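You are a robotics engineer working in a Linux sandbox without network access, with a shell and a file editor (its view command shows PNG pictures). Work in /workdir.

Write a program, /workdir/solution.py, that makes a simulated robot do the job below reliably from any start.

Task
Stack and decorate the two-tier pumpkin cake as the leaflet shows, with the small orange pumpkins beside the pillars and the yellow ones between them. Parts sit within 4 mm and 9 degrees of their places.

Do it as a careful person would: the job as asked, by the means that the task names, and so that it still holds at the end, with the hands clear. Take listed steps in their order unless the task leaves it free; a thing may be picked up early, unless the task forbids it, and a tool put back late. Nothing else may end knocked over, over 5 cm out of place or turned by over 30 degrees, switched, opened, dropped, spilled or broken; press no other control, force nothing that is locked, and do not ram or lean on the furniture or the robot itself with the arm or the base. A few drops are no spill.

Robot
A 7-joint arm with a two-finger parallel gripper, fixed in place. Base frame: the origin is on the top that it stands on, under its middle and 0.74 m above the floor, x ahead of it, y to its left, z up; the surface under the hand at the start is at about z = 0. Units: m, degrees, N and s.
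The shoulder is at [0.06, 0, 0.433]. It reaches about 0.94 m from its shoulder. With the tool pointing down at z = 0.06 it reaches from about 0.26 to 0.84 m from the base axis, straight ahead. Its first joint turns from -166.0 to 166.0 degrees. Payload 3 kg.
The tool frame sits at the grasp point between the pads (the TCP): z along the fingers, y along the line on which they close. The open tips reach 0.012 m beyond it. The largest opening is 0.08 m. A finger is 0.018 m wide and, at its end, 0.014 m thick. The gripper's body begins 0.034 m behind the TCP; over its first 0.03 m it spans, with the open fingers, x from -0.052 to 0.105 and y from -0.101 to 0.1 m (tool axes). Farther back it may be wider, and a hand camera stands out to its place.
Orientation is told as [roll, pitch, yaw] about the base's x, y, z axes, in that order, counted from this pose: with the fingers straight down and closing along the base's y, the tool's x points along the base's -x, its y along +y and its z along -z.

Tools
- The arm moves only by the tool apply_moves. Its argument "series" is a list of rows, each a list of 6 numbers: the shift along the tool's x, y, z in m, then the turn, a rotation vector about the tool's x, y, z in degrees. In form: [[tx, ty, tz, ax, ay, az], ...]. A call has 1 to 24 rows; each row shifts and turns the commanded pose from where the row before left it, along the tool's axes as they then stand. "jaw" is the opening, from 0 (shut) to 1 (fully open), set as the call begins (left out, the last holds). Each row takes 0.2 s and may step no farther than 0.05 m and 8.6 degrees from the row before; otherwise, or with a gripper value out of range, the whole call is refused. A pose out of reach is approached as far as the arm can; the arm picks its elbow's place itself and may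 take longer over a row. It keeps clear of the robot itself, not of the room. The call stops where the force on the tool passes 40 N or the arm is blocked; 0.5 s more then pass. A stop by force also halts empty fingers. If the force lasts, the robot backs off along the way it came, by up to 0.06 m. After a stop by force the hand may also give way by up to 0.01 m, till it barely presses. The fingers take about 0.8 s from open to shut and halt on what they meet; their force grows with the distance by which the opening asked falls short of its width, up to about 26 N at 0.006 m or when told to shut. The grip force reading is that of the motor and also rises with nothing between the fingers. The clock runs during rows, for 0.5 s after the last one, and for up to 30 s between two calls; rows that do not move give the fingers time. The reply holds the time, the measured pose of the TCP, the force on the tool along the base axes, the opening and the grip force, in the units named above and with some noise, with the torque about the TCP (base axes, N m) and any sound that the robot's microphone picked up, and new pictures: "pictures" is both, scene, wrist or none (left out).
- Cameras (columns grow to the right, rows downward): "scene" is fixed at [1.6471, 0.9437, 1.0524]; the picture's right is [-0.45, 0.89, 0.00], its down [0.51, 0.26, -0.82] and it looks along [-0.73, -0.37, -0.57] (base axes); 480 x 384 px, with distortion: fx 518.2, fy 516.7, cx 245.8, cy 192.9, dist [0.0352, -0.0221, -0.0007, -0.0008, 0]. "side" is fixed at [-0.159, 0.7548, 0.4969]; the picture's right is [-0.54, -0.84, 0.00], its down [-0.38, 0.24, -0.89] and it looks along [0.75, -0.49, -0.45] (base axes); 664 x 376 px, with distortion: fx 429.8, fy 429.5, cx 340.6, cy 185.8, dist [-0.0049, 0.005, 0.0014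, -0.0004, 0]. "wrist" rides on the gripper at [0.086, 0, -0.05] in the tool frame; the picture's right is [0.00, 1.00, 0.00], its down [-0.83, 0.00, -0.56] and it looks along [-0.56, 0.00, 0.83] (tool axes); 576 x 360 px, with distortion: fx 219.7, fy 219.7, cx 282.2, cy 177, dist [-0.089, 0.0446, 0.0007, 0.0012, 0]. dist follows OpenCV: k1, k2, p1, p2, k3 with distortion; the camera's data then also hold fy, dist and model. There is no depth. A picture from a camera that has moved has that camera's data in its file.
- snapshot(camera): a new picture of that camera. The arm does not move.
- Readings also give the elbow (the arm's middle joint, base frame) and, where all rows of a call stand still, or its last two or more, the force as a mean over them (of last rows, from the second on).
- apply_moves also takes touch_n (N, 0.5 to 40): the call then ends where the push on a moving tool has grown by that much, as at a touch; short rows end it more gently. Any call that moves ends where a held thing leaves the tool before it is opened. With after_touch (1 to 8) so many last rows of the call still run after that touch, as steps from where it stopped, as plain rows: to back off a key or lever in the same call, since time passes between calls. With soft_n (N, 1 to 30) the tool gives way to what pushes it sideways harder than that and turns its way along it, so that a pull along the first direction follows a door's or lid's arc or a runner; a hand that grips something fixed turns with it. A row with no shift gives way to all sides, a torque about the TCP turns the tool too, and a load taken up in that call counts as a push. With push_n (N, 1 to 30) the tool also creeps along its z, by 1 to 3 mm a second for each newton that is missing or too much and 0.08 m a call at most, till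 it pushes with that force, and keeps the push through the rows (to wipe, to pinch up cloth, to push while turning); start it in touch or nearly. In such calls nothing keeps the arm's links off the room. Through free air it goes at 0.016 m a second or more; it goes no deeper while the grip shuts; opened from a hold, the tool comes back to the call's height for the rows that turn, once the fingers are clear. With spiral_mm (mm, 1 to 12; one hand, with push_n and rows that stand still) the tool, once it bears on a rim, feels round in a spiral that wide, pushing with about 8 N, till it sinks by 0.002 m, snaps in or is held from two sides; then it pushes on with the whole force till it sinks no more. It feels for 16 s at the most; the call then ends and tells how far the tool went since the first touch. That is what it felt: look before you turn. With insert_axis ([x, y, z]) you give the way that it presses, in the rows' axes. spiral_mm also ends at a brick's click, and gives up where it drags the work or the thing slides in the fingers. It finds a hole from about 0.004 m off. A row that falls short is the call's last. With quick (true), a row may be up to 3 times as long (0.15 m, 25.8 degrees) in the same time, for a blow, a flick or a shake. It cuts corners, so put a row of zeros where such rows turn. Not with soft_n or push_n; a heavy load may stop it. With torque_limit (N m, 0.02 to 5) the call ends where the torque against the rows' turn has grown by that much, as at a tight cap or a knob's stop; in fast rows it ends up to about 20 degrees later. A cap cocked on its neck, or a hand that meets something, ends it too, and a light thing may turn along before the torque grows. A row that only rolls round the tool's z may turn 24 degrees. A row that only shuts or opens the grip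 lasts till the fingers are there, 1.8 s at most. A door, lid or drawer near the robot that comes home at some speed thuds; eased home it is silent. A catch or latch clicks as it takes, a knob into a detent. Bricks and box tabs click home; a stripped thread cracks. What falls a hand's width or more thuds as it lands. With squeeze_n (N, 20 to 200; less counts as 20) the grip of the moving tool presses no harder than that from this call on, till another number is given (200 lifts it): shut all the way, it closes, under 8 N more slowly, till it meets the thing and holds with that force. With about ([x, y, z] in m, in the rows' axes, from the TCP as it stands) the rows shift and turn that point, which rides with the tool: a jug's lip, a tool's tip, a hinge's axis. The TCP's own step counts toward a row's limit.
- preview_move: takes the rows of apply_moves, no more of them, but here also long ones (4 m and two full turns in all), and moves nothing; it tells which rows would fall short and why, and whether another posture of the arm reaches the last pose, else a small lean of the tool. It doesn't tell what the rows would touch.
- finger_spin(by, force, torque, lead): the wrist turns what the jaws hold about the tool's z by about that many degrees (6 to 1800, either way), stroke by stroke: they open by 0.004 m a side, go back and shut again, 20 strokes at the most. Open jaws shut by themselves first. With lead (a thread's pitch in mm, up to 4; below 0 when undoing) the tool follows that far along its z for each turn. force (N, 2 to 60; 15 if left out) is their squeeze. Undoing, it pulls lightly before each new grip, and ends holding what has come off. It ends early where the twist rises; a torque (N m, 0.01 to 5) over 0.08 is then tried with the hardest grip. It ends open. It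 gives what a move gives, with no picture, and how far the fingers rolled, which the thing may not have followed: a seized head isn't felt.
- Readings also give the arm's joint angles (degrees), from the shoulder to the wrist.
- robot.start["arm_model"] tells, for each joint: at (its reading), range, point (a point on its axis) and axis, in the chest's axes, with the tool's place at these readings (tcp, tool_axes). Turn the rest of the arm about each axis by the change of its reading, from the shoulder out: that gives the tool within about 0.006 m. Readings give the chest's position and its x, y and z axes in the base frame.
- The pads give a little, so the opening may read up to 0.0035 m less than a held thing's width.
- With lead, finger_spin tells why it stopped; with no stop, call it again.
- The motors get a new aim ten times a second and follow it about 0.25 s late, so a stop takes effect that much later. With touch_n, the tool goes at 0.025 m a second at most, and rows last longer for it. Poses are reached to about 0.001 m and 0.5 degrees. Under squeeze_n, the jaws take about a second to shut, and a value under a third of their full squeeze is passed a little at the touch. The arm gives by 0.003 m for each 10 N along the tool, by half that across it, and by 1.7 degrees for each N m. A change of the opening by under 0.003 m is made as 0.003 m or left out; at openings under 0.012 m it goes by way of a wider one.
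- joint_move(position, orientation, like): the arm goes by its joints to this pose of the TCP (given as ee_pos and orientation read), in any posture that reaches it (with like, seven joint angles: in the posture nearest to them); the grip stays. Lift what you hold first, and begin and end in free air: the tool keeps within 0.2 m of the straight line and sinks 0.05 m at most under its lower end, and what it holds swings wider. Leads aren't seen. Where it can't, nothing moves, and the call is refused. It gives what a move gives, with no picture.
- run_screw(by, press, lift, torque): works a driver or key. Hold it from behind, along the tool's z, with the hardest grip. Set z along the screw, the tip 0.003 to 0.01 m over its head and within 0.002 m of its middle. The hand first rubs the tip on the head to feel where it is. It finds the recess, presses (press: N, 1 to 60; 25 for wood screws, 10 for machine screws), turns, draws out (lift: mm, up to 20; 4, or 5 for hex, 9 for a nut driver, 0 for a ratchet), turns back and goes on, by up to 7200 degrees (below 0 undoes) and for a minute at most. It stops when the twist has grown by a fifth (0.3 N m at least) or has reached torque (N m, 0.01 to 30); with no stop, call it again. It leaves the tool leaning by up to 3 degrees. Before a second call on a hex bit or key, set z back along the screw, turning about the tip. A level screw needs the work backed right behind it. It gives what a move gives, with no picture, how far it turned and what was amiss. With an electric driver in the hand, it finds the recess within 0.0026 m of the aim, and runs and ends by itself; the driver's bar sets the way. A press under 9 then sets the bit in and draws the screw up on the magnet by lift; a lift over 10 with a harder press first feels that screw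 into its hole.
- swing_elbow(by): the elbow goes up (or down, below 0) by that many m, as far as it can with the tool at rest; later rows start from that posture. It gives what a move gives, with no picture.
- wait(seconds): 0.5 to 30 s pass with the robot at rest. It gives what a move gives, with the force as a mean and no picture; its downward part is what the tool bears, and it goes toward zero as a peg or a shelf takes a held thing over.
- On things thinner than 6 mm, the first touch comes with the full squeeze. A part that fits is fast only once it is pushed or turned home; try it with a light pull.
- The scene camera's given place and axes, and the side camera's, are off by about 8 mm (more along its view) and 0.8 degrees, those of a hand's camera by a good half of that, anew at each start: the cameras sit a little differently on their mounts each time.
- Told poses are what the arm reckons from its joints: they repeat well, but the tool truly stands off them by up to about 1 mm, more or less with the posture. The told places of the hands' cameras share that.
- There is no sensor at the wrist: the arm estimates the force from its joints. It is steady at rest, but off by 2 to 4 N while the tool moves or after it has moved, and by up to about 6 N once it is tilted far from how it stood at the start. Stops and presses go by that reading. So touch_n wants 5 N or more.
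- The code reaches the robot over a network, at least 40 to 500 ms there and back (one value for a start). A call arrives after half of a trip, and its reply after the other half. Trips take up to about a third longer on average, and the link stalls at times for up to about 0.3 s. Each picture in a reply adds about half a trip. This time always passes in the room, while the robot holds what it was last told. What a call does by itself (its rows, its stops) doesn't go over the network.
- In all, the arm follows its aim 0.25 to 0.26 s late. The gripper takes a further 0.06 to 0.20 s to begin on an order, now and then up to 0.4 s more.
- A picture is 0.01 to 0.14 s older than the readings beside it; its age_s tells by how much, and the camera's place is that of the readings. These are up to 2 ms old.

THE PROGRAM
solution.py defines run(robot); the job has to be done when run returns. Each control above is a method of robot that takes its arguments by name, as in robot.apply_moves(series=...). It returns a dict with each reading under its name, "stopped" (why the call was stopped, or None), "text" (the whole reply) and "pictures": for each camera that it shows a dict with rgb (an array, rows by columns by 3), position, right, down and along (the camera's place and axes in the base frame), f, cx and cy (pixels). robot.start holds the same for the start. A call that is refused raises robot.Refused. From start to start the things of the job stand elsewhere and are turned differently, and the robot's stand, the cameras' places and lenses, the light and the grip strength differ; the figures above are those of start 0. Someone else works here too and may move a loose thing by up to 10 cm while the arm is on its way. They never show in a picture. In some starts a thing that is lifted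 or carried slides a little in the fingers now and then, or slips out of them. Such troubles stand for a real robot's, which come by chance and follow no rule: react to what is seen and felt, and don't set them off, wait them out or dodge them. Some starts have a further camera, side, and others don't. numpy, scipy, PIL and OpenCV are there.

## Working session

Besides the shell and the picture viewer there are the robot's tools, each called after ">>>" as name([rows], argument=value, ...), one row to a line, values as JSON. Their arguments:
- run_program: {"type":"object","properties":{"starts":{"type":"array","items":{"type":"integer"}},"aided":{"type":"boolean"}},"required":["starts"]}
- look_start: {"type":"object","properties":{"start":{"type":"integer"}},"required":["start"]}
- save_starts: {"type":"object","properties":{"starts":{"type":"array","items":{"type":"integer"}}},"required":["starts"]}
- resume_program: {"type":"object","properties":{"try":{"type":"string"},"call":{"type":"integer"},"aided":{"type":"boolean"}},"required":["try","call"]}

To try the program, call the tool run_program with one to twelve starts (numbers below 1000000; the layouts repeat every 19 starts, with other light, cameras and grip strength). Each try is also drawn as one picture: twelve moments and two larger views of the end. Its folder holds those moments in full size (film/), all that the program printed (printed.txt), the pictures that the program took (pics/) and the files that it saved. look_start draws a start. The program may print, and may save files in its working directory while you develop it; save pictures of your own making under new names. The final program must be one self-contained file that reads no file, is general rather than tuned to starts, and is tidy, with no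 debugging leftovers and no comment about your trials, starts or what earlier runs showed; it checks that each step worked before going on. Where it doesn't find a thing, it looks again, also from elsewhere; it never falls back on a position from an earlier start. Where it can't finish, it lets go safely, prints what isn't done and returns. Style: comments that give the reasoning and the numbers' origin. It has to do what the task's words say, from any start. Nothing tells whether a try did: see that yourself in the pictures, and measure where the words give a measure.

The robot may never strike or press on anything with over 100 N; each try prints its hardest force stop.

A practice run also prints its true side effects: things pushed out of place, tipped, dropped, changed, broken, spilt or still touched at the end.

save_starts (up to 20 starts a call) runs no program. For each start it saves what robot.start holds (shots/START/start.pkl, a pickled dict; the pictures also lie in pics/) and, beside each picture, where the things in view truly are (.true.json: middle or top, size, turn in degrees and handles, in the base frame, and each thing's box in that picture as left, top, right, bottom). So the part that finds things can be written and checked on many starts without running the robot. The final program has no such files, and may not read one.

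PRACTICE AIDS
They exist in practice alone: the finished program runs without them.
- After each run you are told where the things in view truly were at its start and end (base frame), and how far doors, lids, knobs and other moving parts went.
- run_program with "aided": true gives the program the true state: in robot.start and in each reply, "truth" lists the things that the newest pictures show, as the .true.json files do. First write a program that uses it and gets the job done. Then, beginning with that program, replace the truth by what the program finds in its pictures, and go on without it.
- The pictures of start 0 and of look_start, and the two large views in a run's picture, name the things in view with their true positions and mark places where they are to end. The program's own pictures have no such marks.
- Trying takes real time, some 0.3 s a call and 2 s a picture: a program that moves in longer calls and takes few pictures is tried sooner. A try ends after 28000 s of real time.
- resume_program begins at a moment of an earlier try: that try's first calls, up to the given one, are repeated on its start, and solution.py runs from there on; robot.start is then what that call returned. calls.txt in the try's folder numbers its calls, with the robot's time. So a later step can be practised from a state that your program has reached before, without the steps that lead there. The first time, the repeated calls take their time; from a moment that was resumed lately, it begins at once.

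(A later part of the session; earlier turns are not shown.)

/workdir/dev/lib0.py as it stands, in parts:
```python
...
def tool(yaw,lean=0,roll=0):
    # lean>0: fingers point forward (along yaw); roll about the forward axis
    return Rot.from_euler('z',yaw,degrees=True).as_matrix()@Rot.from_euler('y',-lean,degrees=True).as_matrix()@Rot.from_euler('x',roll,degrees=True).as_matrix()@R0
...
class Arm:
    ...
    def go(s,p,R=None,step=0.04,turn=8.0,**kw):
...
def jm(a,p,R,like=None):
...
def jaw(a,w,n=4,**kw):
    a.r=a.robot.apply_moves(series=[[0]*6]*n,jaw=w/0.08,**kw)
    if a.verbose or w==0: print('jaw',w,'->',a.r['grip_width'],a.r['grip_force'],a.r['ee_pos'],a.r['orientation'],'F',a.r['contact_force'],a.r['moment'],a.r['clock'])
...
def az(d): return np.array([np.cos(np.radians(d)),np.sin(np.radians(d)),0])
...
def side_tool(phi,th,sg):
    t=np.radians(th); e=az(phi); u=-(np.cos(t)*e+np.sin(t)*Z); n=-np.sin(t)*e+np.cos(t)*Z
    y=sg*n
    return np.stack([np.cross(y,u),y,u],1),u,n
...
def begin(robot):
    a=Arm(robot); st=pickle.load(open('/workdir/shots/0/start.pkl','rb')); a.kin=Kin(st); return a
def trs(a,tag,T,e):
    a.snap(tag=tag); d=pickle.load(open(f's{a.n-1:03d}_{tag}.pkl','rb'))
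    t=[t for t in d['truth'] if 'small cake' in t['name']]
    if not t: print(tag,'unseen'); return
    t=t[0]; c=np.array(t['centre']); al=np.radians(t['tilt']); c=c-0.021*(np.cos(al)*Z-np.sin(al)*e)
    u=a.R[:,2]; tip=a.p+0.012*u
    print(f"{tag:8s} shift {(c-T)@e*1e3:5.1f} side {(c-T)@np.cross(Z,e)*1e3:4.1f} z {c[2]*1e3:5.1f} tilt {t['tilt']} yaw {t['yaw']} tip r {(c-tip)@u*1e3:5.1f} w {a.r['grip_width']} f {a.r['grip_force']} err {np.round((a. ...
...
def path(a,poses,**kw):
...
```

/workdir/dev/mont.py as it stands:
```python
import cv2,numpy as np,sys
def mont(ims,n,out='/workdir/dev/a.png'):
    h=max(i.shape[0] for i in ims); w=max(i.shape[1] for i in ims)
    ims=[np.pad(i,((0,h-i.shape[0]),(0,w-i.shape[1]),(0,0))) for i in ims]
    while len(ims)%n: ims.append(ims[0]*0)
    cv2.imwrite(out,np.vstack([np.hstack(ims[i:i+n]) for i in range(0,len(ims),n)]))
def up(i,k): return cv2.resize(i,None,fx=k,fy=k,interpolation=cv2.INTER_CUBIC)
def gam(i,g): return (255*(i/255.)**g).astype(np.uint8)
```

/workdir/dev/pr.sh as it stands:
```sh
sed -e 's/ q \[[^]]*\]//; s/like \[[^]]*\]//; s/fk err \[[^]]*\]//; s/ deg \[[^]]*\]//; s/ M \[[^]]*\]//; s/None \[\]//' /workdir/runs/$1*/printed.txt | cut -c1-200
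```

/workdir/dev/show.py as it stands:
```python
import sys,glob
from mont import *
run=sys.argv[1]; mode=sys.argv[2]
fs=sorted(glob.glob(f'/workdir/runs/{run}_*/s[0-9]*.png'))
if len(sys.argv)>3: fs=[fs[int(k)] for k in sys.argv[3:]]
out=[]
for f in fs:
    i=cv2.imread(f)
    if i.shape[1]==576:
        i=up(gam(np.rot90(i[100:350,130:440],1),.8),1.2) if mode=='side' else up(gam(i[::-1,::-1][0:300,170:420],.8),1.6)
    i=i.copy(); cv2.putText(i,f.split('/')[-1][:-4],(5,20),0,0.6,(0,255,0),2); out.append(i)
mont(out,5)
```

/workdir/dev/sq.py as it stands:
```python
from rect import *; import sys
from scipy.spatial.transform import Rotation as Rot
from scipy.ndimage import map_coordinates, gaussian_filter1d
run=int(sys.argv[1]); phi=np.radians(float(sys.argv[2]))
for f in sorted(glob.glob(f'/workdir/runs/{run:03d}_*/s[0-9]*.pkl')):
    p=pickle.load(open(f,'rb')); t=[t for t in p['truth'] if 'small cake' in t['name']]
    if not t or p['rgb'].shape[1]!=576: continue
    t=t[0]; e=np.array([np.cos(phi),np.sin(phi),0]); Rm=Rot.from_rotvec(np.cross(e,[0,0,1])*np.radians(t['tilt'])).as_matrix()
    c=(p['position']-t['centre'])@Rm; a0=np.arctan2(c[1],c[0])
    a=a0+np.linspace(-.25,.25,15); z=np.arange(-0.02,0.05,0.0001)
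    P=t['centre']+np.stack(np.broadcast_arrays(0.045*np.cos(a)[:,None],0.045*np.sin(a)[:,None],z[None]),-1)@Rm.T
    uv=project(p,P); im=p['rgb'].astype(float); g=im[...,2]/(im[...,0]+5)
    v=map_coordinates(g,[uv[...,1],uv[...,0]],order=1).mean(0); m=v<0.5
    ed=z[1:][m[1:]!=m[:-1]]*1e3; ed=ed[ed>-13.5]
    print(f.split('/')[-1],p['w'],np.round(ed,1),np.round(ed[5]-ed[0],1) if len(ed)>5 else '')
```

>>> resume_program(try="043_start0", call=181, aided=true)

```text
start 0: the program ran to its end; ended at 226 s after 10 calls; force stops 2, the hardest at 40 N; side effects: none; picture: runs/045_start0/film.png
truly, at the start (base frame, m): cake pillar middle [0.684, 0.355, 0.07], turned -177.0 degrees; cake pillar middle [0.749, 0.358, 0.07], turned -177.0 degrees; cake pillar middle [0.814, 0.362, 0.07], turned -177.0 degrees; small sugar pumpkin middle [0.262, 0.37, 0.036], turned -178.0 degrees; small sugar pumpkin middle [0.198, 0.368, 0.036], turned -178.0 degrees; small sugar pumpkin middle [0.2, 0.303, 0.036], turned -178.0 degrees; small sugar pumpkin middle [0.265, 0.305, 0.036], turned -178.0 degrees; small sugar pumpkin middle [0.133, 0.365, 0.036], turned -178.0 degrees; small sugar pumpkin middle [0.135, 0.3, 0.036], turned -178.0 degrees; small cake tier middle [0.757, 0.209, 0.073], turned -177.0 degrees; large sugar pumpkin middle [0.244, 0.21, 0.041], turned -178.0 degrees; cinnamon stick middle [0.159, 0.206, 0.032], turned -178.0 degrees; cake leaflet middle [0.465, -0.025, 0.133], turned 180.0 degrees; large cake tier middle [0.465, 0.255, 0.039], turned -180.0 degrees
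truly, at the end (base frame, m): cake pillar middle [0.504, 0.278, 0.07], turned -177.0 degrees; cake pillar middle [0.466, 0.21, 0.07], turned -175.0 degrees; cake pillar middle [0.427, 0.278, 0.07], turned -173.0 degrees; small sugar pumpkin middle [0.262, 0.37, 0.036], turned -178.0 degrees; small sugar pumpkin middle [0.198, 0.368, 0.036], turned -178.0 degrees; small sugar pumpkin middle [0.2, 0.303, 0.036], turned -178.0 degrees; small sugar pumpkin middle [0.265, 0.305, 0.036], turned -178.0 degrees; small sugar pumpkin middle [0.133, 0.365, 0.036], turned -178.0 degrees; small sugar pumpkin middle [0.135, 0.3, 0.036], turned -178.0 degrees; small cake tier middle [0.847, 0.174, 0.047], turned -169.0 degrees; large sugar pumpkin middle [0.244, 0.21, 0.041], turned -178.0 degrees; cinnamon stick middle [0.159, 0.206, 0.032], turned -178.0 degrees; tier board middle [0.756, 0.243, 0.026], turned -177.0 degrees; large cake tier middle [0.465, 0.255, 0.039], turned -180.0 degrees; cake leaflet middle [0.465, -0.025, 0.133], turned 180.0 degrees
in       shift -55.0 side  0.8 z  42.3 tilt 27 yaw -176.0 tip r  52.3 w 0.0104 f 0.1 err [0.1 0.3 0.1] []
STOP stopped in row 3: the force on the tool passed its limit at 40 N (the readings are from after the stop); the commanded pose is now the measured one
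39       shift -62.4 side  0.9 z  44.6 tilt 29 yaw -176.0 tip r  56.5 w 0.0104 f 0.1 err [0. 0. 0.] []
go [0.761  0.2068 0.1119] err mm [ -0.2   0.7 -20.1] deg [ 7.1 13.5  0.3] F [1.5, -5.5, -2.6] M [0.12, -0.09, 0.36] w 0.0104 0.0 q [  34   61  -11   88 -104   48 -120] t 211.5 stopped in row 4: the force on the tool passed its limit at 40 N (the readings are from after the stop); the commanded pose is now the measured one []
lift     shift -65.6 side  0.8 z  49.4 tilt 33 yaw -175.0 tip r  60.4 w 0.0104 f 0.0 err [0. 0. 0.] []
level    shift -87.1 side -13.0 z  27.8 tilt 24 yaw -169.0 tip r  70.3 w 0.0101 f 0.0 err [-0.9 -0.5  1. ] []
10s      shift -87.1 side -13.0 z  27.8 tilt 24 yaw -169.0 tip r  70.4 w 0.0101 f 0.0 err [-0.9 -0.4  0.8] []
```

```bash
cd /workdir; cat dev/lib0.py > solution.py; cat >> solution.py <<'EOF'
def run(robot):
    a=begin(robot)
    T=np.array([0.757,0.209,0]); phi=151; sg=1; e=az(phi); C=T
    def pose(al,th,w,o,xp=-0.1128):
        R,u,n=side_tool(phi,th,sg); al=np.radians(al)
        p=T+(xp+0.136*np.cos(al))*e+(0.012+0.136*np.sin(al))*Z+w/2*n-(0.012-o)*u
        t=np.radians(th); print('clear',round((p[2]-0.012-0.0985*np.cos(t)+0.038*np.sin(t))*1e3,1))
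        return p,R
    o=0.0175; w=0.0101
    path(a,[(*pose(28,32,w,o,-0.1135),2),(*pose(33,26,w,o,-0.118),2),(*pose(37.5,18,w,o,-0.122),2),(*pose(42,10,w,o,-0.125),2)]); trs(a,'42',C,e)
    p,R=a.cmd
    a.go(p+0.03*Z,side_tool(phi,5,sg)[0],step=0.01,turn=3); trs(a,'lift',C,e)
    a.go(p+0.1*Z,side_tool(phi,0,sg)[0],step=0.015,turn=2); trs(a,'level',C,e)
    a.r=robot.wait(seconds=10); trs(a,'10s',C,e)
EOF
```

```text
(no output)
```

>>> resume_program(try="043_start0", call=181, aided=true)

```text
start 0: the program ran to its end; ended at 225 s after 8 calls; force stops 0; side effects: none; picture: runs/046_start0/film.png
truly, at the start (base frame, m): cake pillar middle [0.684, 0.355, 0.07], turned -177.0 degrees; cake pillar middle [0.749, 0.358, 0.07], turned -177.0 degrees; cake pillar middle [0.814, 0.362, 0.07], turned -177.0 degrees; small sugar pumpkin middle [0.262, 0.37, 0.036], turned -178.0 degrees; small sugar pumpkin middle [0.198, 0.368, 0.036], turned -178.0 degrees; small sugar pumpkin middle [0.2, 0.303, 0.036], turned -178.0 degrees; small sugar pumpkin middle [0.265, 0.305, 0.036], turned -178.0 degrees; small sugar pumpkin middle [0.133, 0.365, 0.036], turned -178.0 degrees; small sugar pumpkin middle [0.135, 0.3, 0.036], turned -178.0 degrees; small cake tier middle [0.757, 0.209, 0.073], turned -177.0 degrees; large sugar pumpkin middle [0.244, 0.21, 0.041], turned -178.0 degrees; cinnamon stick middle [0.159, 0.206, 0.032], turned -178.0 degrees; cake leaflet middle [0.465, -0.025, 0.133], turned 180.0 degrees; large cake tier middle [0.465, 0.255, 0.039], turned -180.0 degrees
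truly, at the end (base frame, m): cake pillar middle [0.504, 0.278, 0.07], turned -177.0 degrees; cake pillar middle [0.466, 0.21, 0.07], turned -175.0 degrees; cake pillar middle [0.427, 0.278, 0.07], turned -173.0 degrees; small sugar pumpkin middle [0.262, 0.37, 0.036], turned -178.0 degrees; small sugar pumpkin middle [0.198, 0.368, 0.036], turned -178.0 degrees; small sugar pumpkin middle [0.2, 0.303, 0.036], turned -178.0 degrees; small sugar pumpkin middle [0.265, 0.305, 0.036], turned -178.0 degrees; small sugar pumpkin middle [0.133, 0.365, 0.036], turned -178.0 degrees; small sugar pumpkin middle [0.135, 0.3, 0.036], turned -178.0 degrees; small cake tier middle [0.853, 0.158, 0.052], turned -153.0 degrees; large sugar pumpkin middle [0.244, 0.21, 0.041], turned -178.0 degrees; cinnamon stick middle [0.159, 0.206, 0.032], turned -178.0 degrees; tier board middle [0.772, 0.235, 0.026], turned -175.0 degrees; large cake tier middle [0.465, 0.255, 0.039], turned -180.0 degrees; cake leaflet middle [0.465, -0.025, 0.133], turned 180.0 degrees
clear 1.8
clear 4.3
clear 4.0
clear 4.6
42       shift -95.3 side -0.4 z  32.8 tilt 24 yaw -153.0 tip r  67.7 w 0.0101 f 0.1 err [-0.7  1.9  1.4] []
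lift     shift -99.3 side -1.5 z  32.8 tilt 24 yaw -153.0 tip r  66.6 w 0.0101 f 0.2 err [-0.   0.7  0.4] []
level    shift -100.1 side -1.9 z  32.8 tilt 24 yaw -153.0 tip r  58.3 w 0.0101 f 0.1 err [ 0.7 -0.5 -0.7] []
10s      shift -100.1 side -1.9 z  32.8 tilt 24 yaw -153.0 tip r  58.0 w 0.0101 f 0.0 err [ 0.8 -0.3 -0.7] []
```

View /workdir/runs/046_start0/film.png

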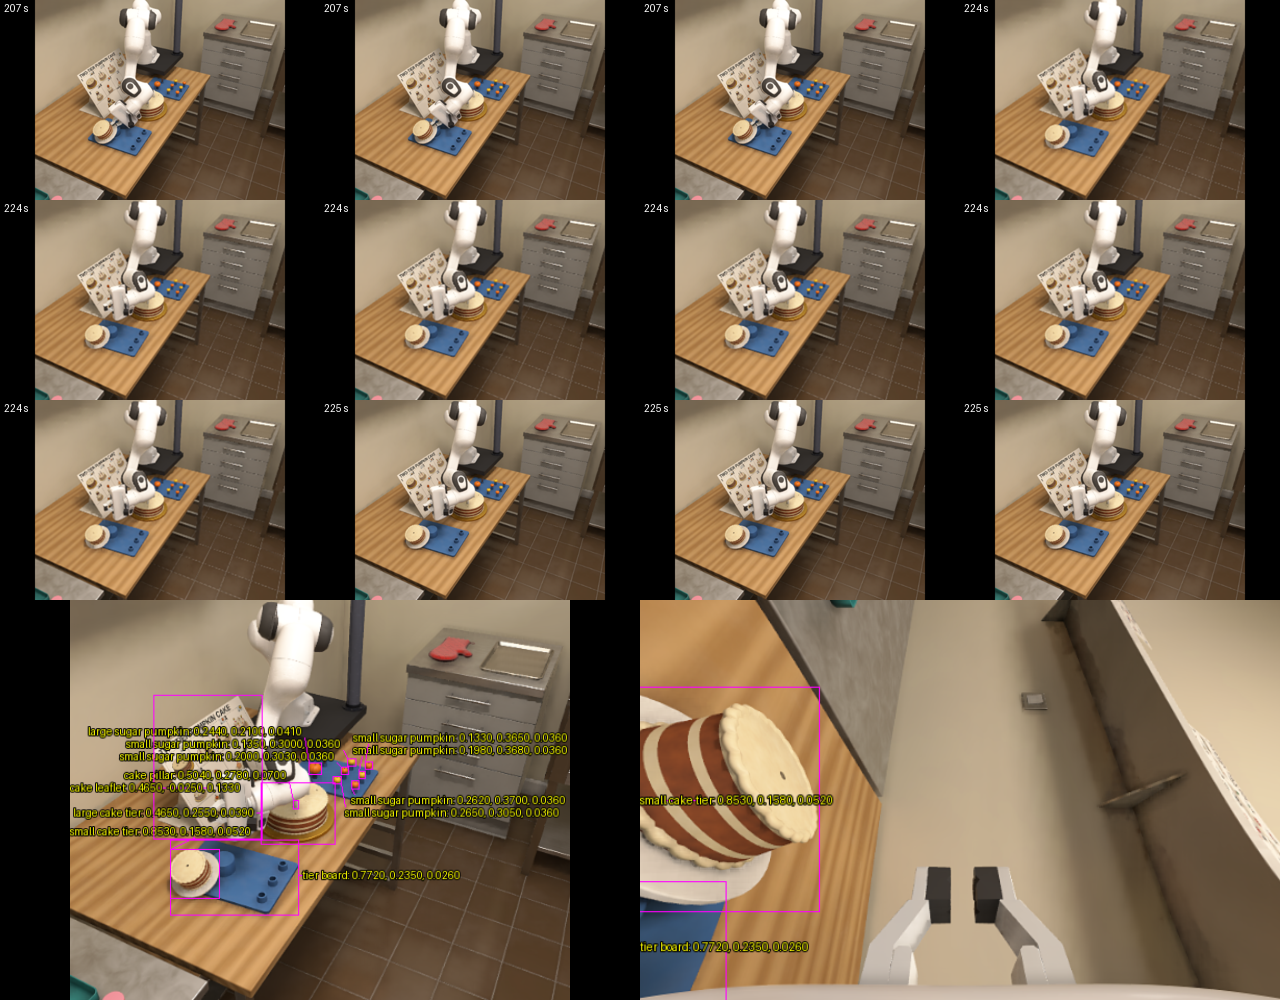

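```bash
cd /workdir; cat dev/lib0.py > solution.py; cat >> solution.py <<'EOF'
def run(robot):
    a=begin(robot)
    T=np.array([0.757,0.209,0]); phi=151; sg=1; e=az(phi); C=T
    def pose(al,th,w,o,xp=-0.1135):
        R,u,n=side_tool(phi,th,sg); al=np.radians(al)
        return T+(xp+0.136*np.cos(al))*e+(0.012+0.136*np.sin(al))*Z+w/2*n-(0.012-o)*u,R
    o=0.0175
    a.go(*pose(27.5,39,0.009,o),step=0.002,turn=1.5); trs(a,'39',C,e)
    jaw(a,0.0025,2); trs(a,'shut',C,e)
    a.go(*pose(29,33,0.005,o),step=0.002,turn=1.5); trs(a,'29',C,e)
    a.go(*pose(31.5,28,0.004,o),step=0.002,turn=1.5); trs(a,'31',C,e)
    a.go(*pose(34,24,0.004,o),step=0.002,turn=1.5); trs(a,'34',C,e)
    p,R=a.cmd
    a.go(p+0.03*Z,side_tool(phi,15,sg)[0],step=0.005,turn=2); trs(a,'lift',C,e)
    a.go(p+0.1*Z,side_tool(phi,0,sg)[0],step=0.008,turn=2); trs(a,'level',C,e)
    a.r=robot.wait(seconds=10); trs(a,'10s',C,e)
EOF
```

```text
(no output)
```

>>> resume_program(try="043_start0", call=181, aided=true)

```text
start 0: the program ran to its end; ended at 234 s after 16 calls; force stops 0; side effects: cake upper broken; cake upper is still touched; picture: runs/047_start0/film.png
truly, at the start (base frame, m): cake pillar middle [0.684, 0.355, 0.07], turned -177.0 degrees; cake pillar middle [0.749, 0.358, 0.07], turned -177.0 degrees; cake pillar middle [0.814, 0.362, 0.07], turned -177.0 degrees; small sugar pumpkin middle [0.262, 0.37, 0.036], turned -178.0 degrees; small sugar pumpkin middle [0.198, 0.368, 0.036], turned -178.0 degrees; small sugar pumpkin middle [0.2, 0.303, 0.036], turned -178.0 degrees; small sugar pumpkin middle [0.265, 0.305, 0.036], turned -178.0 degrees; small sugar pumpkin middle [0.133, 0.365, 0.036], turned -178.0 degrees; small sugar pumpkin middle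 [0.135, 0.3, 0.036], turned -178.0 degrees; small cake tier middle [0.757, 0.209, 0.073], turned -177.0 degrees; large sugar pumpkin middle [0.244, 0.21, 0.041], turned -178.0 degrees; cinnamon stick middle [0.159, 0.206, 0.032], turned -178.0 degrees; cake leaflet middle [0.465, -0.025, 0.133], turned 180.0 degrees; large cake tier middle [0.465, 0.255, 0.039], turned -180.0 degrees
truly, at the end (base frame, m): cake pillar middle [0.504, 0.278, 0.07], turned -177.0 degrees; cake pillar middle [0.466, 0.21, 0.07], turned -175.0 degrees; cake pillar middle [0.427, 0.278, 0.07], turned -173.0 degrees; small sugar pumpkin middle [0.262, 0.37, 0.036], turned -178.0 degrees; small sugar pumpkin middle [0.198, 0.368, 0.036], turned -178.0 degrees; small sugar pumpkin middle [0.2, 0.303, 0.036], turned -178.0 degrees; small sugar pumpkin middle [0.265, 0.305, 0.036], turned -178.0 degrees; small sugar pumpkin middle [0.133, 0.365, 0.036], turned -178.0 degrees; small sugar pumpkin middle [0.135, 0.3, 0.036], turned -178.0 degrees; small cake tier middle [0.823, 0.172, 0.183], turned -178.0 degrees; large sugar pumpkin middle [0.244, 0.21, 0.041], turned -178.0 degrees; cinnamon stick middle [0.159, 0.206, 0.032], turned -178.0 degrees; tier board middle [0.756, 0.243, 0.026], turned -177.0 degrees; large cake tier middle [0.465, 0.255, 0.039], turned -180.0 degrees; cake leaflet middle [0.465, -0.025, 0.133], turned 180.0 degrees
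39       shift -54.5 side -0.0 z  42.3 tilt 27 yaw -176.0 tip r  51.4 w 0.0101 f 0.1 err [-0.3  0.5  0.3] []
shut     shift -55.8 side  0.4 z  42.3 tilt 27 yaw -177.0 tip r  51.8 w 0.0054 f 12.0 err [0.4 0.1 0.3] []
29       shift -56.1 side -0.1 z  42.6 tilt 29 yaw -176.0 tip r  52.8 w 0.004 f 4.9 err [ 0.2  0.3 -0.7] []
31       shift -57.3 side -0.2 z  46.2 tilt 32 yaw -176.0 tip r  52.1 w 0.0036 f 3.5 err [ 0.6 -0.2 -0. ] []
go [0.7628 0.2058 0.0876] err mm [ 0.4  0.4 -0.1] deg [-0.   0.4 -0. ] F [1.2, -3.8, -3.6] M [0.0, 0.01, -0.05] w 0.005 4.3 q [  32   61  -10   87 -102   45 -123] t 217.6 stopped in row 4: the held thing left the tool; the commanded pose is now the measured one []
34       shift -65.4 side -0.0 z  56.0 tilt 25 yaw -177.0 tip r  54.4 w 0.005 f 4.3 err [0. 0. 0.] []
lift     shift -60.9 side -0.4 z  79.8 tilt 35 yaw -174.0 tip r  51.1 w 0.0058 f 14.2 err [-0.9  0.6  0.5] []
level    shift -68.5 side  0.4 z 163.3 tilt 20 yaw -178.0 tip r  50.1 w 0.0058 f 14.1 err [-0.7 -0.6 -0.4] []
10s      shift -69.0 side -0.1 z 163.4 tilt 21 yaw -178.0 tip r  50.7 w 0.0058 f 14.6 err [-0.7 -0.4 -0.6] []
```

```bash
cd /workdir/dev; python sq.py 47 151; python sq.py 44 151; python show.py 047 side
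```

```text
s000_39.pkl 0.0101 [-9.4 -3.4  1.4 12.3 17.2 25.4] 34.8
s001_shut.pkl 0.0054 [-10.4  -6.4  -3.    4.4   7.7  13.3] 23.7
s002_29.pkl 0.004 [-10.2  -6.1  -2.6   5.    8.5  14.3] 24.5
s003_31.pkl 0.0036 [-9.6 -5.3 -1.7  6.1  9.7 15.6] 25.2
s004_34.pkl 0.005 [-11.5  -7.9  -4.7   2.    5.   10. ] 21.5
s005_lift.pkl 0.0058 [-6.7 -5.8 -2.7  3.7  6.8 11.6] 18.3
s006_level.pkl 0.0058 [-5.5 -4.7 -1.5  4.8  7.9 12.7] 18.2
s007_10s.pkl 0.0058 [-6.3 -5.5 -2.3  4.1  7.2 12. ] 18.3
s000_39.pkl 0.0101 [-9.7 -3.7  1.1 12.  16.9 25.1] 34.8
s001_shut.pkl 0.0054 [-10.2  -6.2  -2.9   4.4   7.8  13.4] 23.6
s002_29.pkl 0.0029 [-10.1  -6.8  -3.9   2.2   5.    9.7  11.2  11.5] 19.8
s003_31.pkl 0.0022 [-9.3 -6.3 -3.6  2.2  4.9  9.3 10.7 11.1] 18.6
s004_lift.pkl 0.0022 [-9.9 -6.9 -4.2  1.5  4.1  8.6] 18.5
s005_level.pkl 0.0022 [-9.2 -6.2 -3.6  2.1  4.7  9.2] 18.4
s006_10s.pkl 0.0022 [-9.3 -6.3 -3.7  2.1  4.7  9.2] 18.5
```

View /workdir/dev/a.png

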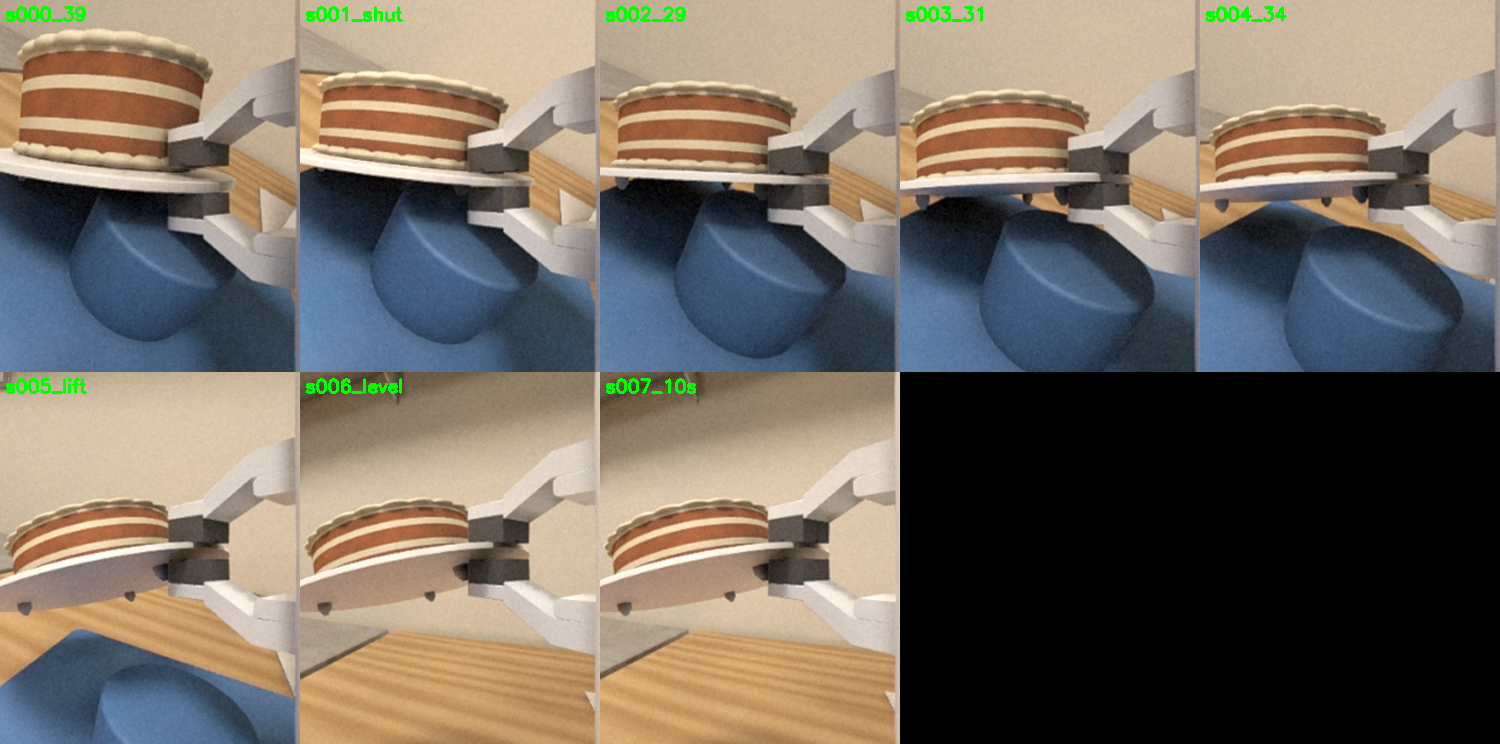

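```bash
cd /workdir; for r in 007 008 009 010 012 013 014 015 016 017 024; do echo == $r; sed -n '/^def run/,$p' runs/${r}_start0/solution.py | cut -c1-150 | tail -n +3 | head -14; sh dev/pr.sh $r | grep -v '^ *th\|^jm' | cut -c1-130 | tail -n 4; done 2>&1 | head -190
```

```text
== 007
    T=np.array([0.757,0.209,0]); phi=138; sg=1; e=az(phi); o=0.013
    def pose(al,th,w,back=0,drop=0):
        R,u,n=side_tool(phi,th,sg); al=np.radians(al)
        rim=T+(-0.03+0.098*np.cos(al))*e+(0.052+0.098*np.sin(al)-drop)*Z
        return rim+w/2*n-(0.012-o+back)*u,R
    def both(tag): a.snap(tag=tag); a.snap('scene',tag)
    jaw(a,0.08); a.go(a.p+0.1*Z)
    p,R=pose(0,33,0.08,0.03,0.002)
    jm(a,p+0.15*Z,R,like=np.array([31,50,0,88,-86,56,-129.]))
    a.go(p,R,step=0.02,touch_n=8); both('pre')
    a.go(*pose(0,33,0.08,0,0.002),step=0.005,touch_n=8); both('in')
    for al,th,w in ((5,28,0.08),(10,24,0.08),(15,20,0.08),(15,20,0.07),(16,21,0.06),(17,22,0.05),(18,23,0.04),(19,24,0.03),(21,25,0.02),(23,25,0.012))
        a.go(*pose(al,th,w),step=0.003,turn=1.5,jaw=w/0.08); a.snap(tag=f'a{al}')
    a.go(*pose(25,25,0.004),step=0.003); jaw(a,0); both('shut')
chest position: [-0.0001, -0.0001, 0.433]
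chest axes: [[1.0, 0.0, 0.0], [0.0, 1.0, 0.0], [0.0, 0.0, 1.0]]
TRUTH small cake [([0.773, 0.194, 0.075], -176.0, 12, [0.023, 0.128])]
TRUTH small cake [([0.773, 0.194, 0.075], -176.0, 12, [0.023, 0.128])]
== 008
    T=np.array([0.757,0.209,0]); phi=145; sg=1; e=az(phi); o=0.0065
    def pose(al,th,w,back=0,drop=0):
        R,u,n=side_tool(phi,th,sg); al=np.radians(al)
        rim=T+(-0.03+0.098*np.cos(al))*e+(0.052+0.098*np.sin(al)-drop)*Z
        return rim+w/2*n-(0.012-o+back)*u,R
    jaw(a,0.016); a.go(a.p+0.1*Z)
    p,R=pose(0,45,0.016,0.02,0.001)
    jm(a,p+0.15*Z,R,like=np.array([31,50,0,88,-86,56,-129.]))
    a.go(p+0.02*Z,R,step=0.02); a.go(p,R,step=0.02,touch_n=8); a.snap(tag='pre')
    a.go(*pose(0,45,0.016,0,0.001),step=0.003,touch_n=8); a.snap(tag='in')
    jaw(a,0); a.snap(tag='pinch')
    for al,th,w in ((5,40,0.011),(10,35,0.008),(15,30,0.006),(20,26,0.004),(24,24,0.004)):
        a.go(*pose(al,th,w),step=0.003,turn=1.5); a.snap(tag=f'a{al}')
    p,R=a.cmd
go [0.7048 0.2456 0.1559] err mm [-0.2  0.2 -0.2] F [1.4, -6.0, -3.2] w 0.0 20.8 t 196.7 
[1.42, -6.04, -3.13] [-0.08, -0.27, 0.25]
TRUTH small cake [([0.766, 0.201, 0.073], -180.0, 0, [0.04, 0.106])]
TRUTH small cake [([0.766, 0.201, 0.073], -180.0, 0, [0.04, 0.106])]
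== 009
    a.go(a.p+0.1*Z); jaw(a,0.004)
    P=np.array([0.80,-0.08,0])
    for sg,like in ((1,[0,50,0,88,-86,56,-129.]),(-1,[0,50,0,88,-86,56,51.])):
        phi=130
        R,u,n=side_tool(phi,40,sg)
        if not jm(a,P+0.25*Z,R,like=np.array(like)): continue
        for th,ro in ((55,0),(45,0),(35,0),(25,0),(15,0),(25,15),(25,-15)):
            R,u,n=side_tool(phi,th,sg); R=Rot.from_rotvec(u*np.radians(ro)).as_matrix()@R
            t=np.radians(th); z=0.101*np.cos(t)-0.034*np.sin(t)
            a.go(P+(z+0.022)*Z,R,step=0.02)
            a.r=robot.wait(seconds=0.5); F0=np.array(a.r['mean force'])
            a.go(P+(z-0.02)*Z,R,step=0.002,touch_n=7)
            a.r=robot.wait(seconds=0.5); F=np.array(a.r['mean force'])
            print('PROBE',sg,th,ro,'z',a.p[2],'spec',round(z,4),'F',np.round(F-F0,1),a.r['moment'])
go [ 0.8    -0.08    0.0572] err mm [-202.5   38.1  302.9] F [0.5, -2.4, 0.3] w 0.0043 0.0 t 85.7 stopped in row 3: the arm was bl
PROBE -1 25 -15 z 0.3605 spec 0.0772 F [ 0.4 -0.4 -0.7] [0.12, 0.29, -0.07]
go [ 0.8    -0.08    0.1122] err mm [-200.4   38.9  249.3] F [0.5, -2.9, -0.6] w 0.0043 0.0 t 87.8 stopped in row 2: the arm was b
go [ 0.8  -0.08  0.3 ] err mm [-197.2   39.5   64.2] F [-0.1, -3.3, 0.0] w 0.0043 0.1 t 89.1 stopped in row 2: the arm was blocked
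== 010
    for q in ([-34.0,-2.3,30.5,128.6,-13.0,49.3,-51.2],[-29,0,29,134,-40,42,-41],[-36,-17,32,141,11,54,-12]):
        print(np.round(a.kin.fk(np.array(q,float))[2],3))
    a.go(a.p+0.03*Z)
    jm(a,[0.45,0.3,0.35],tool(0,0))
    R=tool(-90,90)
    jm(a,[0.45,0.25,0.40],tool(-60,70)); a.snap(tag='a')
    jm(a,[0.45,0.22,0.45],tool(-80,110)); a.snap(tag='b')
    jm(a,[0.45,0.25,0.50],tool(-90,135)); a.snap(tag='c')
    jm(a,[0.55,0.25,0.50],tool(-50,135)); a.snap(tag='d')
NO IK [0.45 0.25 0.4 ] [ 6.36110936e-15 -7.00000000e+01 -6.00000000e+01]
NO IK [0.45 0.22 0.45] [180. -70. 100.]
NO IK [0.45 0.25 0.5 ] [180. -45.  90.]
NO IK [0.55 0.25 0.5 ] [180. -45. 130.]
== 012
    a.go(a.p+0.1*Z); jaw(a,0.004)
    Pc=np.array([0.615,0.365,0])
    for sg,like in ((1,[40,50,0,88,-86,56,-129.]),(-1,[40,50,0,88,-86,56,51.])):
        phi=130
        R,u,n=side_tool(phi,40,sg)
        if not jm(a,Pc+0.25*Z,R,like=np.array(like)): continue
        for th,ro in ((55,0),(45,0),(35,0),(25,0),(15,0),(5,0),(25,15),(25,-15),(25,30),(25,-30)):
            R,u,n=side_tool(phi,th,sg); R=Rot.from_rotvec(u*np.radians(ro)).as_matrix()@R
            t=np.radians(th); z=0.101*np.cos(t)-0.034*np.sin(t); P=Pc-az(phi)*(0.034*np.cos(t)+0.101*np.sin(t))
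            a.go(P+(z+0.022)*Z,R,step=0.02)
            a.r=robot.wait(seconds=0.5); F0=np.array(a.r['mean force'])
            a.go(P+(z-0.02)*Z,R,step=0.002,touch_n=9)
            a.r=robot.wait(seconds=0.5); F=np.array(a.r['mean force'])
            print('PROBE',sg,th,ro,'z',a.p[2],'spec',round(z,4),'F',np.round(F-F0,1),a.r['moment'],np.round(a.R[2],3))
go [0.6622 0.3087 0.0572] err mm [-0.6 -0.9  8.9] F [-0.2, -4.2, 0.9] w 0.0032 0.0 t 357.3 stopped in row 19: the force on the too
PROBE -1 25 -30 z 0.0665 spec 0.0772 F [0.2 0.5 2. ] [0.02, 0.07, 0.11] [ 0.454 -0.787 -0.418]
go [0.6622 0.3087 0.1122] err mm [-0.9  0.2 -0.4] F [1.9, -3.5, -1.7] w 0.0032 0.1 t 359.9 
go [0.6622 0.3087 0.3   ] err mm [-2.8  0.8 -0.1] F [0.7, -4.5, -1.4] w 0.0032 0.0 t 361.9 
== 013
    T=np.array([0.757,0.209,0]); phi=205; sg=1; e=az(phi); o=0.014; floor=0.0025
    zr=lambda al:0.052+0.098*np.sin(np.radians(al))
    def pose(al,th,w,back=0,drop=0):
        R,u,n=side_tool(phi,th,sg); al=np.radians(al)
        rim=T+(-0.03+0.098*np.cos(al))*e+(0.052+0.098*np.sin(al)-drop)*Z
        return rim+w/2*n-(0.012-o+back)*u,R
    jaw(a,0.08); a.go(a.p+0.1*Z)
    th=thmin(0.050,0.08,o,floor); print(th)
    p,R=pose(0,th,0.08,0.02,0.002)
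    qs=anyik(a.kin,p,R); print(np.round(qs)); q=min(qs,key=lambda q:abs(q[2])+abs(q[4]))
    jm(a,p+0.18*Z,R,like=q)
    a.go(p,R,step=0.02); trw(a,'pre')
    a.go(*pose(0,th,0.08,0,0.002),step=0.005); trw(a,'in')
    a.go(*pose(4,th-3,0.08),step=0.002,turn=1.5); trw(a,'a4')
   TRUTH lift [([0.757, 0.209, 0.073], -177.0, 0, [0.04, 0.106])]
go [0.7031 0.1838 0.1867] err mm [-177.3  130.3  111.2] F [2.0, -2.1, -1.9] w 0.0 20.5 t 213.6 
   TRUTH level [([0.757, 0.209, 0.073], -177.0, 0, [0.04, 0.106])]
   TRUTH later [([0.757, 0.209, 0.073], -177.0, 0, [0.04, 0.106])]
== 014
    T=np.array([0.757,0.209,0]); phi=145; sg=1; e=az(phi); o=0.014; floor=0.0135
    zr=lambda al:0.052+0.098*np.sin(np.radians(al))
    def pose(al,th,w,back=0,drop=0):
        R,u,n=side_tool(phi,th,sg); al=np.radians(al)
        rim=T+(-0.03+0.098*np.cos(al))*e+(0.052+0.098*np.sin(al)-drop)*Z
        return rim+w/2*n-(0.012-o+back)*u,R
    jaw(a,0.08); a.go(a.p+0.1*Z)
    th=thmin(0.051,0.08,o,floor); print(th)
    p,R=pose(0,th,0.08,0.02,0.001)
    jm(a,p+0.15*Z,R,like=np.array([31,50,0,88,-86,56,-129.]))
    a.go(p,R,step=0.02)
    a.go(*pose(0,th,0.08,0,0.001),step=0.005); trw(a,'in')
    for al in (2,4,6,8,10):
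        th=max(thmin(zr(al),0.08,o,floor),al+1); a.go(*pose(al,th,0.08),step=0.002,turn=1.5); trw(a,f'a{al}_t{th}')
   TRUTH a22 [([0.771, 0.194, 0.075], 172.0, 12, [0.024, 0.127])] w 0.0 17.7 F [0.0, -4.4, -1.7] [0.04, -0.08, 0.08]
   TRUTH lift [([0.771, 0.194, 0.075], 172.0, 12, [0.024, 0.127])] w 0.0 17.6 F [0.6, -4.9, -2.2] [0.06, -0.09, 0.14]
   TRUTH level [([0.771, 0.194, 0.075], 172.0, 12, [0.024, 0.127])] w 0.0 17.5 F [1.4, -5.1, -4.0] [-0.19, -0.32, 0.02]
   TRUTH later [([0.771, 0.194, 0.075], 172.0, 12, [0.024, 0.127])] w 0.0 18.1 F [1.4, -5.0, -4.0] [-0.2, -0.3, 0.01]
== 015
    T=np.array([0.757,0.209,0]); phi=145; sg=1; e=az(phi); o=0.016; floor=0.0135
    zr=lambda al:0.052+0.098*np.sin(np.radians(al))
    def pose(al,th,w,back=0,drop=0):
        R,u,n=side_tool(phi,th,sg); al=np.radians(al)
        rim=T+(-0.03+0.098*np.cos(al))*e+(0.052+0.098*np.sin(al)-drop)*Z
        return rim+w/2*n-(0.012-o+back)*u,R
    jaw(a,0.08); a.go(a.p+0.1*Z)
    th=thmin(0.051,0.08,o,floor); print(th)
    p,R=pose(0,th,0.08,0.02,0.001)
    jm(a,p+0.15*Z,R,like=np.array([31,50,0,88,-86,56,-129.]))
    a.go(p,R,step=0.02)
    a.go(*pose(0,th,0.08,0,0.001),step=0.005); trw(a,'in')
    for al in (2,5,8,11):
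        th=max(thmin(zr(al),0.08,o,floor),al+1); a.go(*pose(al,th,0.08),step=0.01,turn=8); trw(a,f'a{al}_t{th}')
   TRUTH a8_t11.25 [([0.764, 0.204, 0.076], -177.0, 8, [0.03, 0.122])] w 0.0799 0.5 F [0.7, -4.1, -4.0] [-0.1, -0.28, 0.07]
   TRUTH w [([0.764, 0.203, 0.076], -177.0, 8, [0.03, 0.122])] w 0.0799 0.5 F [0.7, -4.1, -4.0] [-0.1, -0.28, 0.07]
   TRUTH a11_t12 [([0.766, 0.203, 0.077], -177.0, 11, [0.027, 0.128])] w 0.0799 0.4 F [-0.1, -4.0, -3.5] [-0.11, -0.22, 0.21]
   TRUTH w [([0.766, 0.202, 0.077], -177.0, 11, [0.027, 0.128])] w 0.0799 0.4 F [-0.1, -4.0, -3.5] [-0.11, -0.22, 0.21]
== 016
    T=np.array([0.757,0.209,0]); phi=138; sg=1; e=az(phi); floor=0.0135
    def pose(zr,s,th,w,o):
        R,u,n=side_tool(phi,th,sg)
        rim=T+(0.068+s)*e+zr*Z
        return rim+w/2*n-(0.012-o)*u,R
    jaw(a,0.08); a.go(a.p+0.1*Z)
    th=28.5
    p,R=pose(0.050,0.02,th,0.08,0.017)
    jm(a,p+0.15*Z,R,like=np.array([31,50,0,88,-86,56,-129.]))
    a.go(p,R,step=0.02)
    a.go(*pose(0.050,-0.006,th,0.08,0.017),step=0.005); trw(a,'in')
    a.go(*pose(0.055,-0.006,th,0.08,0.017),step=0.005); trw(a,'up')
    for s in (0,0.005,0.01,0.015):
        a.go(*pose(0.055,s,th,0.08,0.017),step=0.003); trw(a,f's{s}')
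   TRUTH s0 [([0.757, 0.209, 0.074], -177.0, 2, [0.038, 0.109])] w 0.0799 0.5 F [2.1, -5.1, -2.3] [0.25, -0.02, 0.18]
   TRUTH s0.005 [([0.757, 0.209, 0.073], -177.0, 0, [0.04, 0.106])] w 0.0799 0.3 F [2.5, -4.4, -1.9] [0.3, -0.01, 0.09]
   TRUTH s0.01 [([0.757, 0.209, 0.073], -177.0, 0, [0.04, 0.106])] w 0.0796 0.1 F [1.0, -3.8, -2.4] [0.18, -0.12, 0.12]
   TRUTH s0.015 [([0.757, 0.209, 0.073], -177.0, 0, [0.04, 0.106])] w 0.0796 0.1 F [1.0, -3.8, -2.1] [0.22, 0.03, 0.1]
== 017
    T=np.array([0.757,0.209,0]); phi=138; sg=1; e=az(phi); floor=0.0135
    def pose(al,th,w,d,o=0.017,drop=0):
        R,u,n=side_tool(phi,th,sg); al=np.radians(al); L=0.098-d
        rim=T+(-0.03+L*np.cos(al))*e+(0.052+L*np.sin(al)-drop)*Z
        return rim+w/2*n-(0.012-o)*u,R
    jaw(a,0.08); a.go(a.p+0.1*Z)
    th=28.5
    p,R=pose(0,th,0.08,-0.02,drop=0.002)
    jm(a,p+0.15*Z,R,like=np.array([31,50,0,88,-86,56,-129.]))
    a.go(p,R,step=0.02)
    a.go(*pose(0,th,0.08,0.005,drop=0.002),step=0.005); trw(a,'in')
    for al,th in ((2,25),(5,21),(8,17),(11,14),(13,14),(15,15),(17,17),(19,19),(21,21),(23,23),(25,25)):
        a.go(*pose(al,th,0.08,0.005),step=0.002,turn=1); trw(a,f'a{al}')
        t=np.radians(al); print('     expect',np.round(T+(-0.03+0.03*np.cos(t)-0.021*np.sin(t))*e,4))
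   TRUTH a23 [([0.805, 0.17, 0.062], -174.0, 27, [-0.009, 0.133])] w 0.0796 0.0 F [0.8, -3.4, -2.1] [0.13, -0.21, -0.01]
     expect [0.7649 0.2019 0.    ]
   TRUTH a25 [([0.805, 0.17, 0.062], -174.0, 27, [-0.009, 0.133])] w 0.0796 0.0 F [-0.3, -3.8, -2.4] [0.02, -0.12, 0.22]
     expect [0.7657 0.2012 0.    ]
== 024
    T=np.array([0.757,0.209,0]); yaw=-27; e=az(yaw); R=tool(yaw,0); z=0.076*Z
    jaw(a,0.08); a.go(a.p+0.1*Z)
    jm(a,T-0.04*e+z+0.12*Z,R)
    a.go(T-0.04*e+z+0.04*Z,R,step=0.02); trw(a,'above')
```

```bash
cd /workdir; cat dev/lib0.py > solution.py; cat >> solution.py <<'EOF'
def run(robot):
    a=begin(robot)
    T=np.array([0.757,0.209,0]); R=tool(15,0); e=az(195); C=T
    jaw(a,0.08); a.go(a.p+0.08*Z)
    jm(a,T+0.2*Z,R)
    a.go(T+0.122*Z,R,step=0.02); trs(a,'above',C,e); print(a.r['contact_force'])
    for z in (0.113,0.108,0.103,0.096,0.088,0.080):
        a.go(T+z*Z,R,step=0.002); trs(a,f'z{z}',C,e); print(a.r['contact_force'])
    a.go(T+0.10*Z,R,step=0.004); trs(a,'lift',C,e); print(a.r['contact_force'])
    a.r=robot.wait(seconds=5); trs(a,'5s',C,e)
EOF
```

```text
(no output)
```

>>> resume_program(try="006_start0", call=149, aided=true)

```text
start 0: the program ran to its end; ended at 196 s after 21 calls; force stops 0; side effects: cake upper broken; picture: runs/048_start0/film.png
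truly, at the start (base frame, m): cake pillar middle [0.684, 0.355, 0.07], turned -177.0 degrees; cake pillar middle [0.749, 0.358, 0.07], turned -177.0 degrees; cake pillar middle [0.814, 0.362, 0.07], turned -177.0 degrees; small sugar pumpkin middle [0.262, 0.37, 0.036], turned -178.0 degrees; small sugar pumpkin middle [0.198, 0.368, 0.036], turned -178.0 degrees; small sugar pumpkin middle [0.2, 0.303, 0.036], turned -178.0 degrees; small sugar pumpkin middle [0.265, 0.305, 0.036], turned -178.0 degrees; small sugar pumpkin middle [0.133, 0.365, 0.036], turned -178.0 degrees; small sugar pumpkin middle [0.135, 0.3, 0.036], turned -178.0 degrees; small cake tier middle [0.757, 0.209, 0.073], turned -177.0 degrees; large sugar pumpkin middle [0.244, 0.21, 0.041], turned -178.0 degrees; cinnamon stick middle [0.159, 0.206, 0.032], turned -178.0 degrees; cake leaflet middle [0.465, -0.025, 0.133], turned 180.0 degrees; large cake tier middle [0.465, 0.255, 0.039], turned -180.0 degrees
truly, at the end (base frame, m): cake pillar middle [0.504, 0.278, 0.07], turned -177.0 degrees; cake pillar middle [0.464, 0.21, 0.07], turned -177.0 degrees; cake pillar middle [0.426, 0.277, 0.07], turned -175.0 degrees; small sugar pumpkin middle [0.262, 0.37, 0.036], turned -178.0 degrees; small sugar pumpkin middle [0.198, 0.368, 0.036], turned -178.0 degrees; small sugar pumpkin middle [0.2, 0.303, 0.036], turned -178.0 degrees; small sugar pumpkin middle [0.265, 0.305, 0.036], turned -178.0 degrees; small sugar pumpkin middle [0.133, 0.365, 0.036], turned -178.0 degrees; small sugar pumpkin middle [0.135, 0.3, 0.036], turned -178.0 degrees; small cake tier middle [0.761, 0.21, 0.062], turned -177.0 degrees; large sugar pumpkin middle [0.244, 0.21, 0.041], turned -178.0 degrees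; cinnamon stick middle [0.159, 0.206, 0.032], turned -178.0 degrees; tier board middle [0.755, 0.243, 0.026], turned -177.0 degrees; large cake tier middle [0.465, 0.255, 0.039], turned 180.0 degrees; cake leaflet middle [0.465, -0.025, 0.133], turned 180.0 degrees
jm [0.757 0.209 0.2  ] err [0.3 0.1 0.3] deg [-0.1  0.2  0.2] like [17. 48. -0. 81. -0. 51.  2.] q [16.6, 47.9, 0.1, 81.0, 0.0, 51.3, 1.5] fk err [-0.3 -0.1 -0.8] F [-0.1, 0.3, 1.3] t 174.7 None
above    shift   0.0 side  0.0 z  52.0 tilt 0 yaw -177.0 tip r  58.7 w 0.0796 f 0.1 err [-0.1 -0.1  0.7] []
[0.5, 0.0, 1.1]
go [0.757 0.209 0.113] err mm [0.2 0.  2.5] deg [0.  0.  0.2] F [-3.0, -0.7, 10.3] M [-0.14, 0.22, 0.21] w 0.0796 0.0 q [17 57  0 78  0 45  2] t 178.3 None []
z0.113   shift  -1.0 side  0.3 z  50.0 tilt 0 yaw -177.0 tip r  53.5 w 0.0796 f 0.0 err [0.2 0.  2.5] []
[-3.0, -0.7, 10.3]
go [0.757 0.209 0.108] err mm [0.5 0.2 3.4] deg [0.  0.  0.2] F [-1.8, 0.3, 11.3] M [-0.26, 0.24, 0.1] w 0.0796 0.2 q [17 58  0 78  0 45  2] t 179.8 None []
z0.108   shift  -1.0 side  0.3 z  48.0 tilt 0 yaw -177.0 tip r  51.4 w 0.0796 f 0.2 err [0.5 0.2 3.4] []
[-1.8, 0.3, 11.3]
go [0.757 0.209 0.103] err mm [0.4 0.2 3.5] deg [ 0.  -0.1  0.2] F [-1.3, -0.9, 8.6] M [0.04, 0.17, 0.06] w 0.0796 0.0 q [17 58  0 77  0 44  2] t 181.5 None []
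z0.103   shift  -1.9 side  0.5 z  46.0 tilt 0 yaw -177.0 tip r  48.5 w 0.0796 f 0.0 err [0.4 0.2 3.5] []
[-1.3, -0.9, 8.6]
go [0.757 0.209 0.096] err mm [0.7 0.3 5.1] deg [ 0.  -0.1  0.2] F [1.7, 0.4, 12.8] M [-0.08, 0.33, 0.15] w 0.0799 0.3 q [17 59  0 77  0 44  2] t 183.2 None []
z0.096   shift  -4.1 side  0.1 z  43.0 tilt 0 yaw -177.0 tip r  46.1 w 0.0799 f 0.3 err [0.7 0.3 5.1] []
[1.7, 0.4, 12.8]
go [0.757 0.209 0.088] err mm [1.3 0.4 7.8] deg [0.  0.  0.2] F [-2.9, -1.0, 17.8] M [-0.03, 0.19, 0.19] w 0.0796 0.4 q [16 60  0 76  0 44  2] t 185.2 None []
z0.088   shift  -5.1 side  0.3 z  40.0 tilt 0 yaw -177.0 tip r  43.8 w 0.0796 f 0.4 err [1.3 0.4 7.8] []
[-2.9, -1.0, 17.8]
go [0.757 0.209 0.08 ] err mm [ 1.4  0.2 10.5] deg [ 0.  -0.1  0.2] F [-7.9, -1.6, 27.6] M [-0.33, 0.18, 0.04] w 0.0799 0.9 q [16 60  0 76  0 44  2] t 187.1 None []
z0.08    shift  -5.1 side  0.3 z  38.0 tilt 0 yaw -177.0 tip r  40.5 w 0.0799 f 0.9 err [ 1.4  0.2 10.5] []
[-7.9, -1.6, 27.6]
lift     shift  -4.1 side  0.1 z  41.0 tilt 0 yaw -177.0 tip r  46.8 w 0.0796 f 0.0 err [-0.2 -0.2 -0.2] []
[0.3, -1.3, 0.8]
5s       shift  -4.1 side  0.1 z  41.0 tilt 0 yaw -177.0 tip r  46.9 w 0.0796 f 0.0 err [-0.1 -0.1 -0.1] []
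```

```bash
cd /workdir/dev; python show.py 048 front
```

```text
(no output)
```

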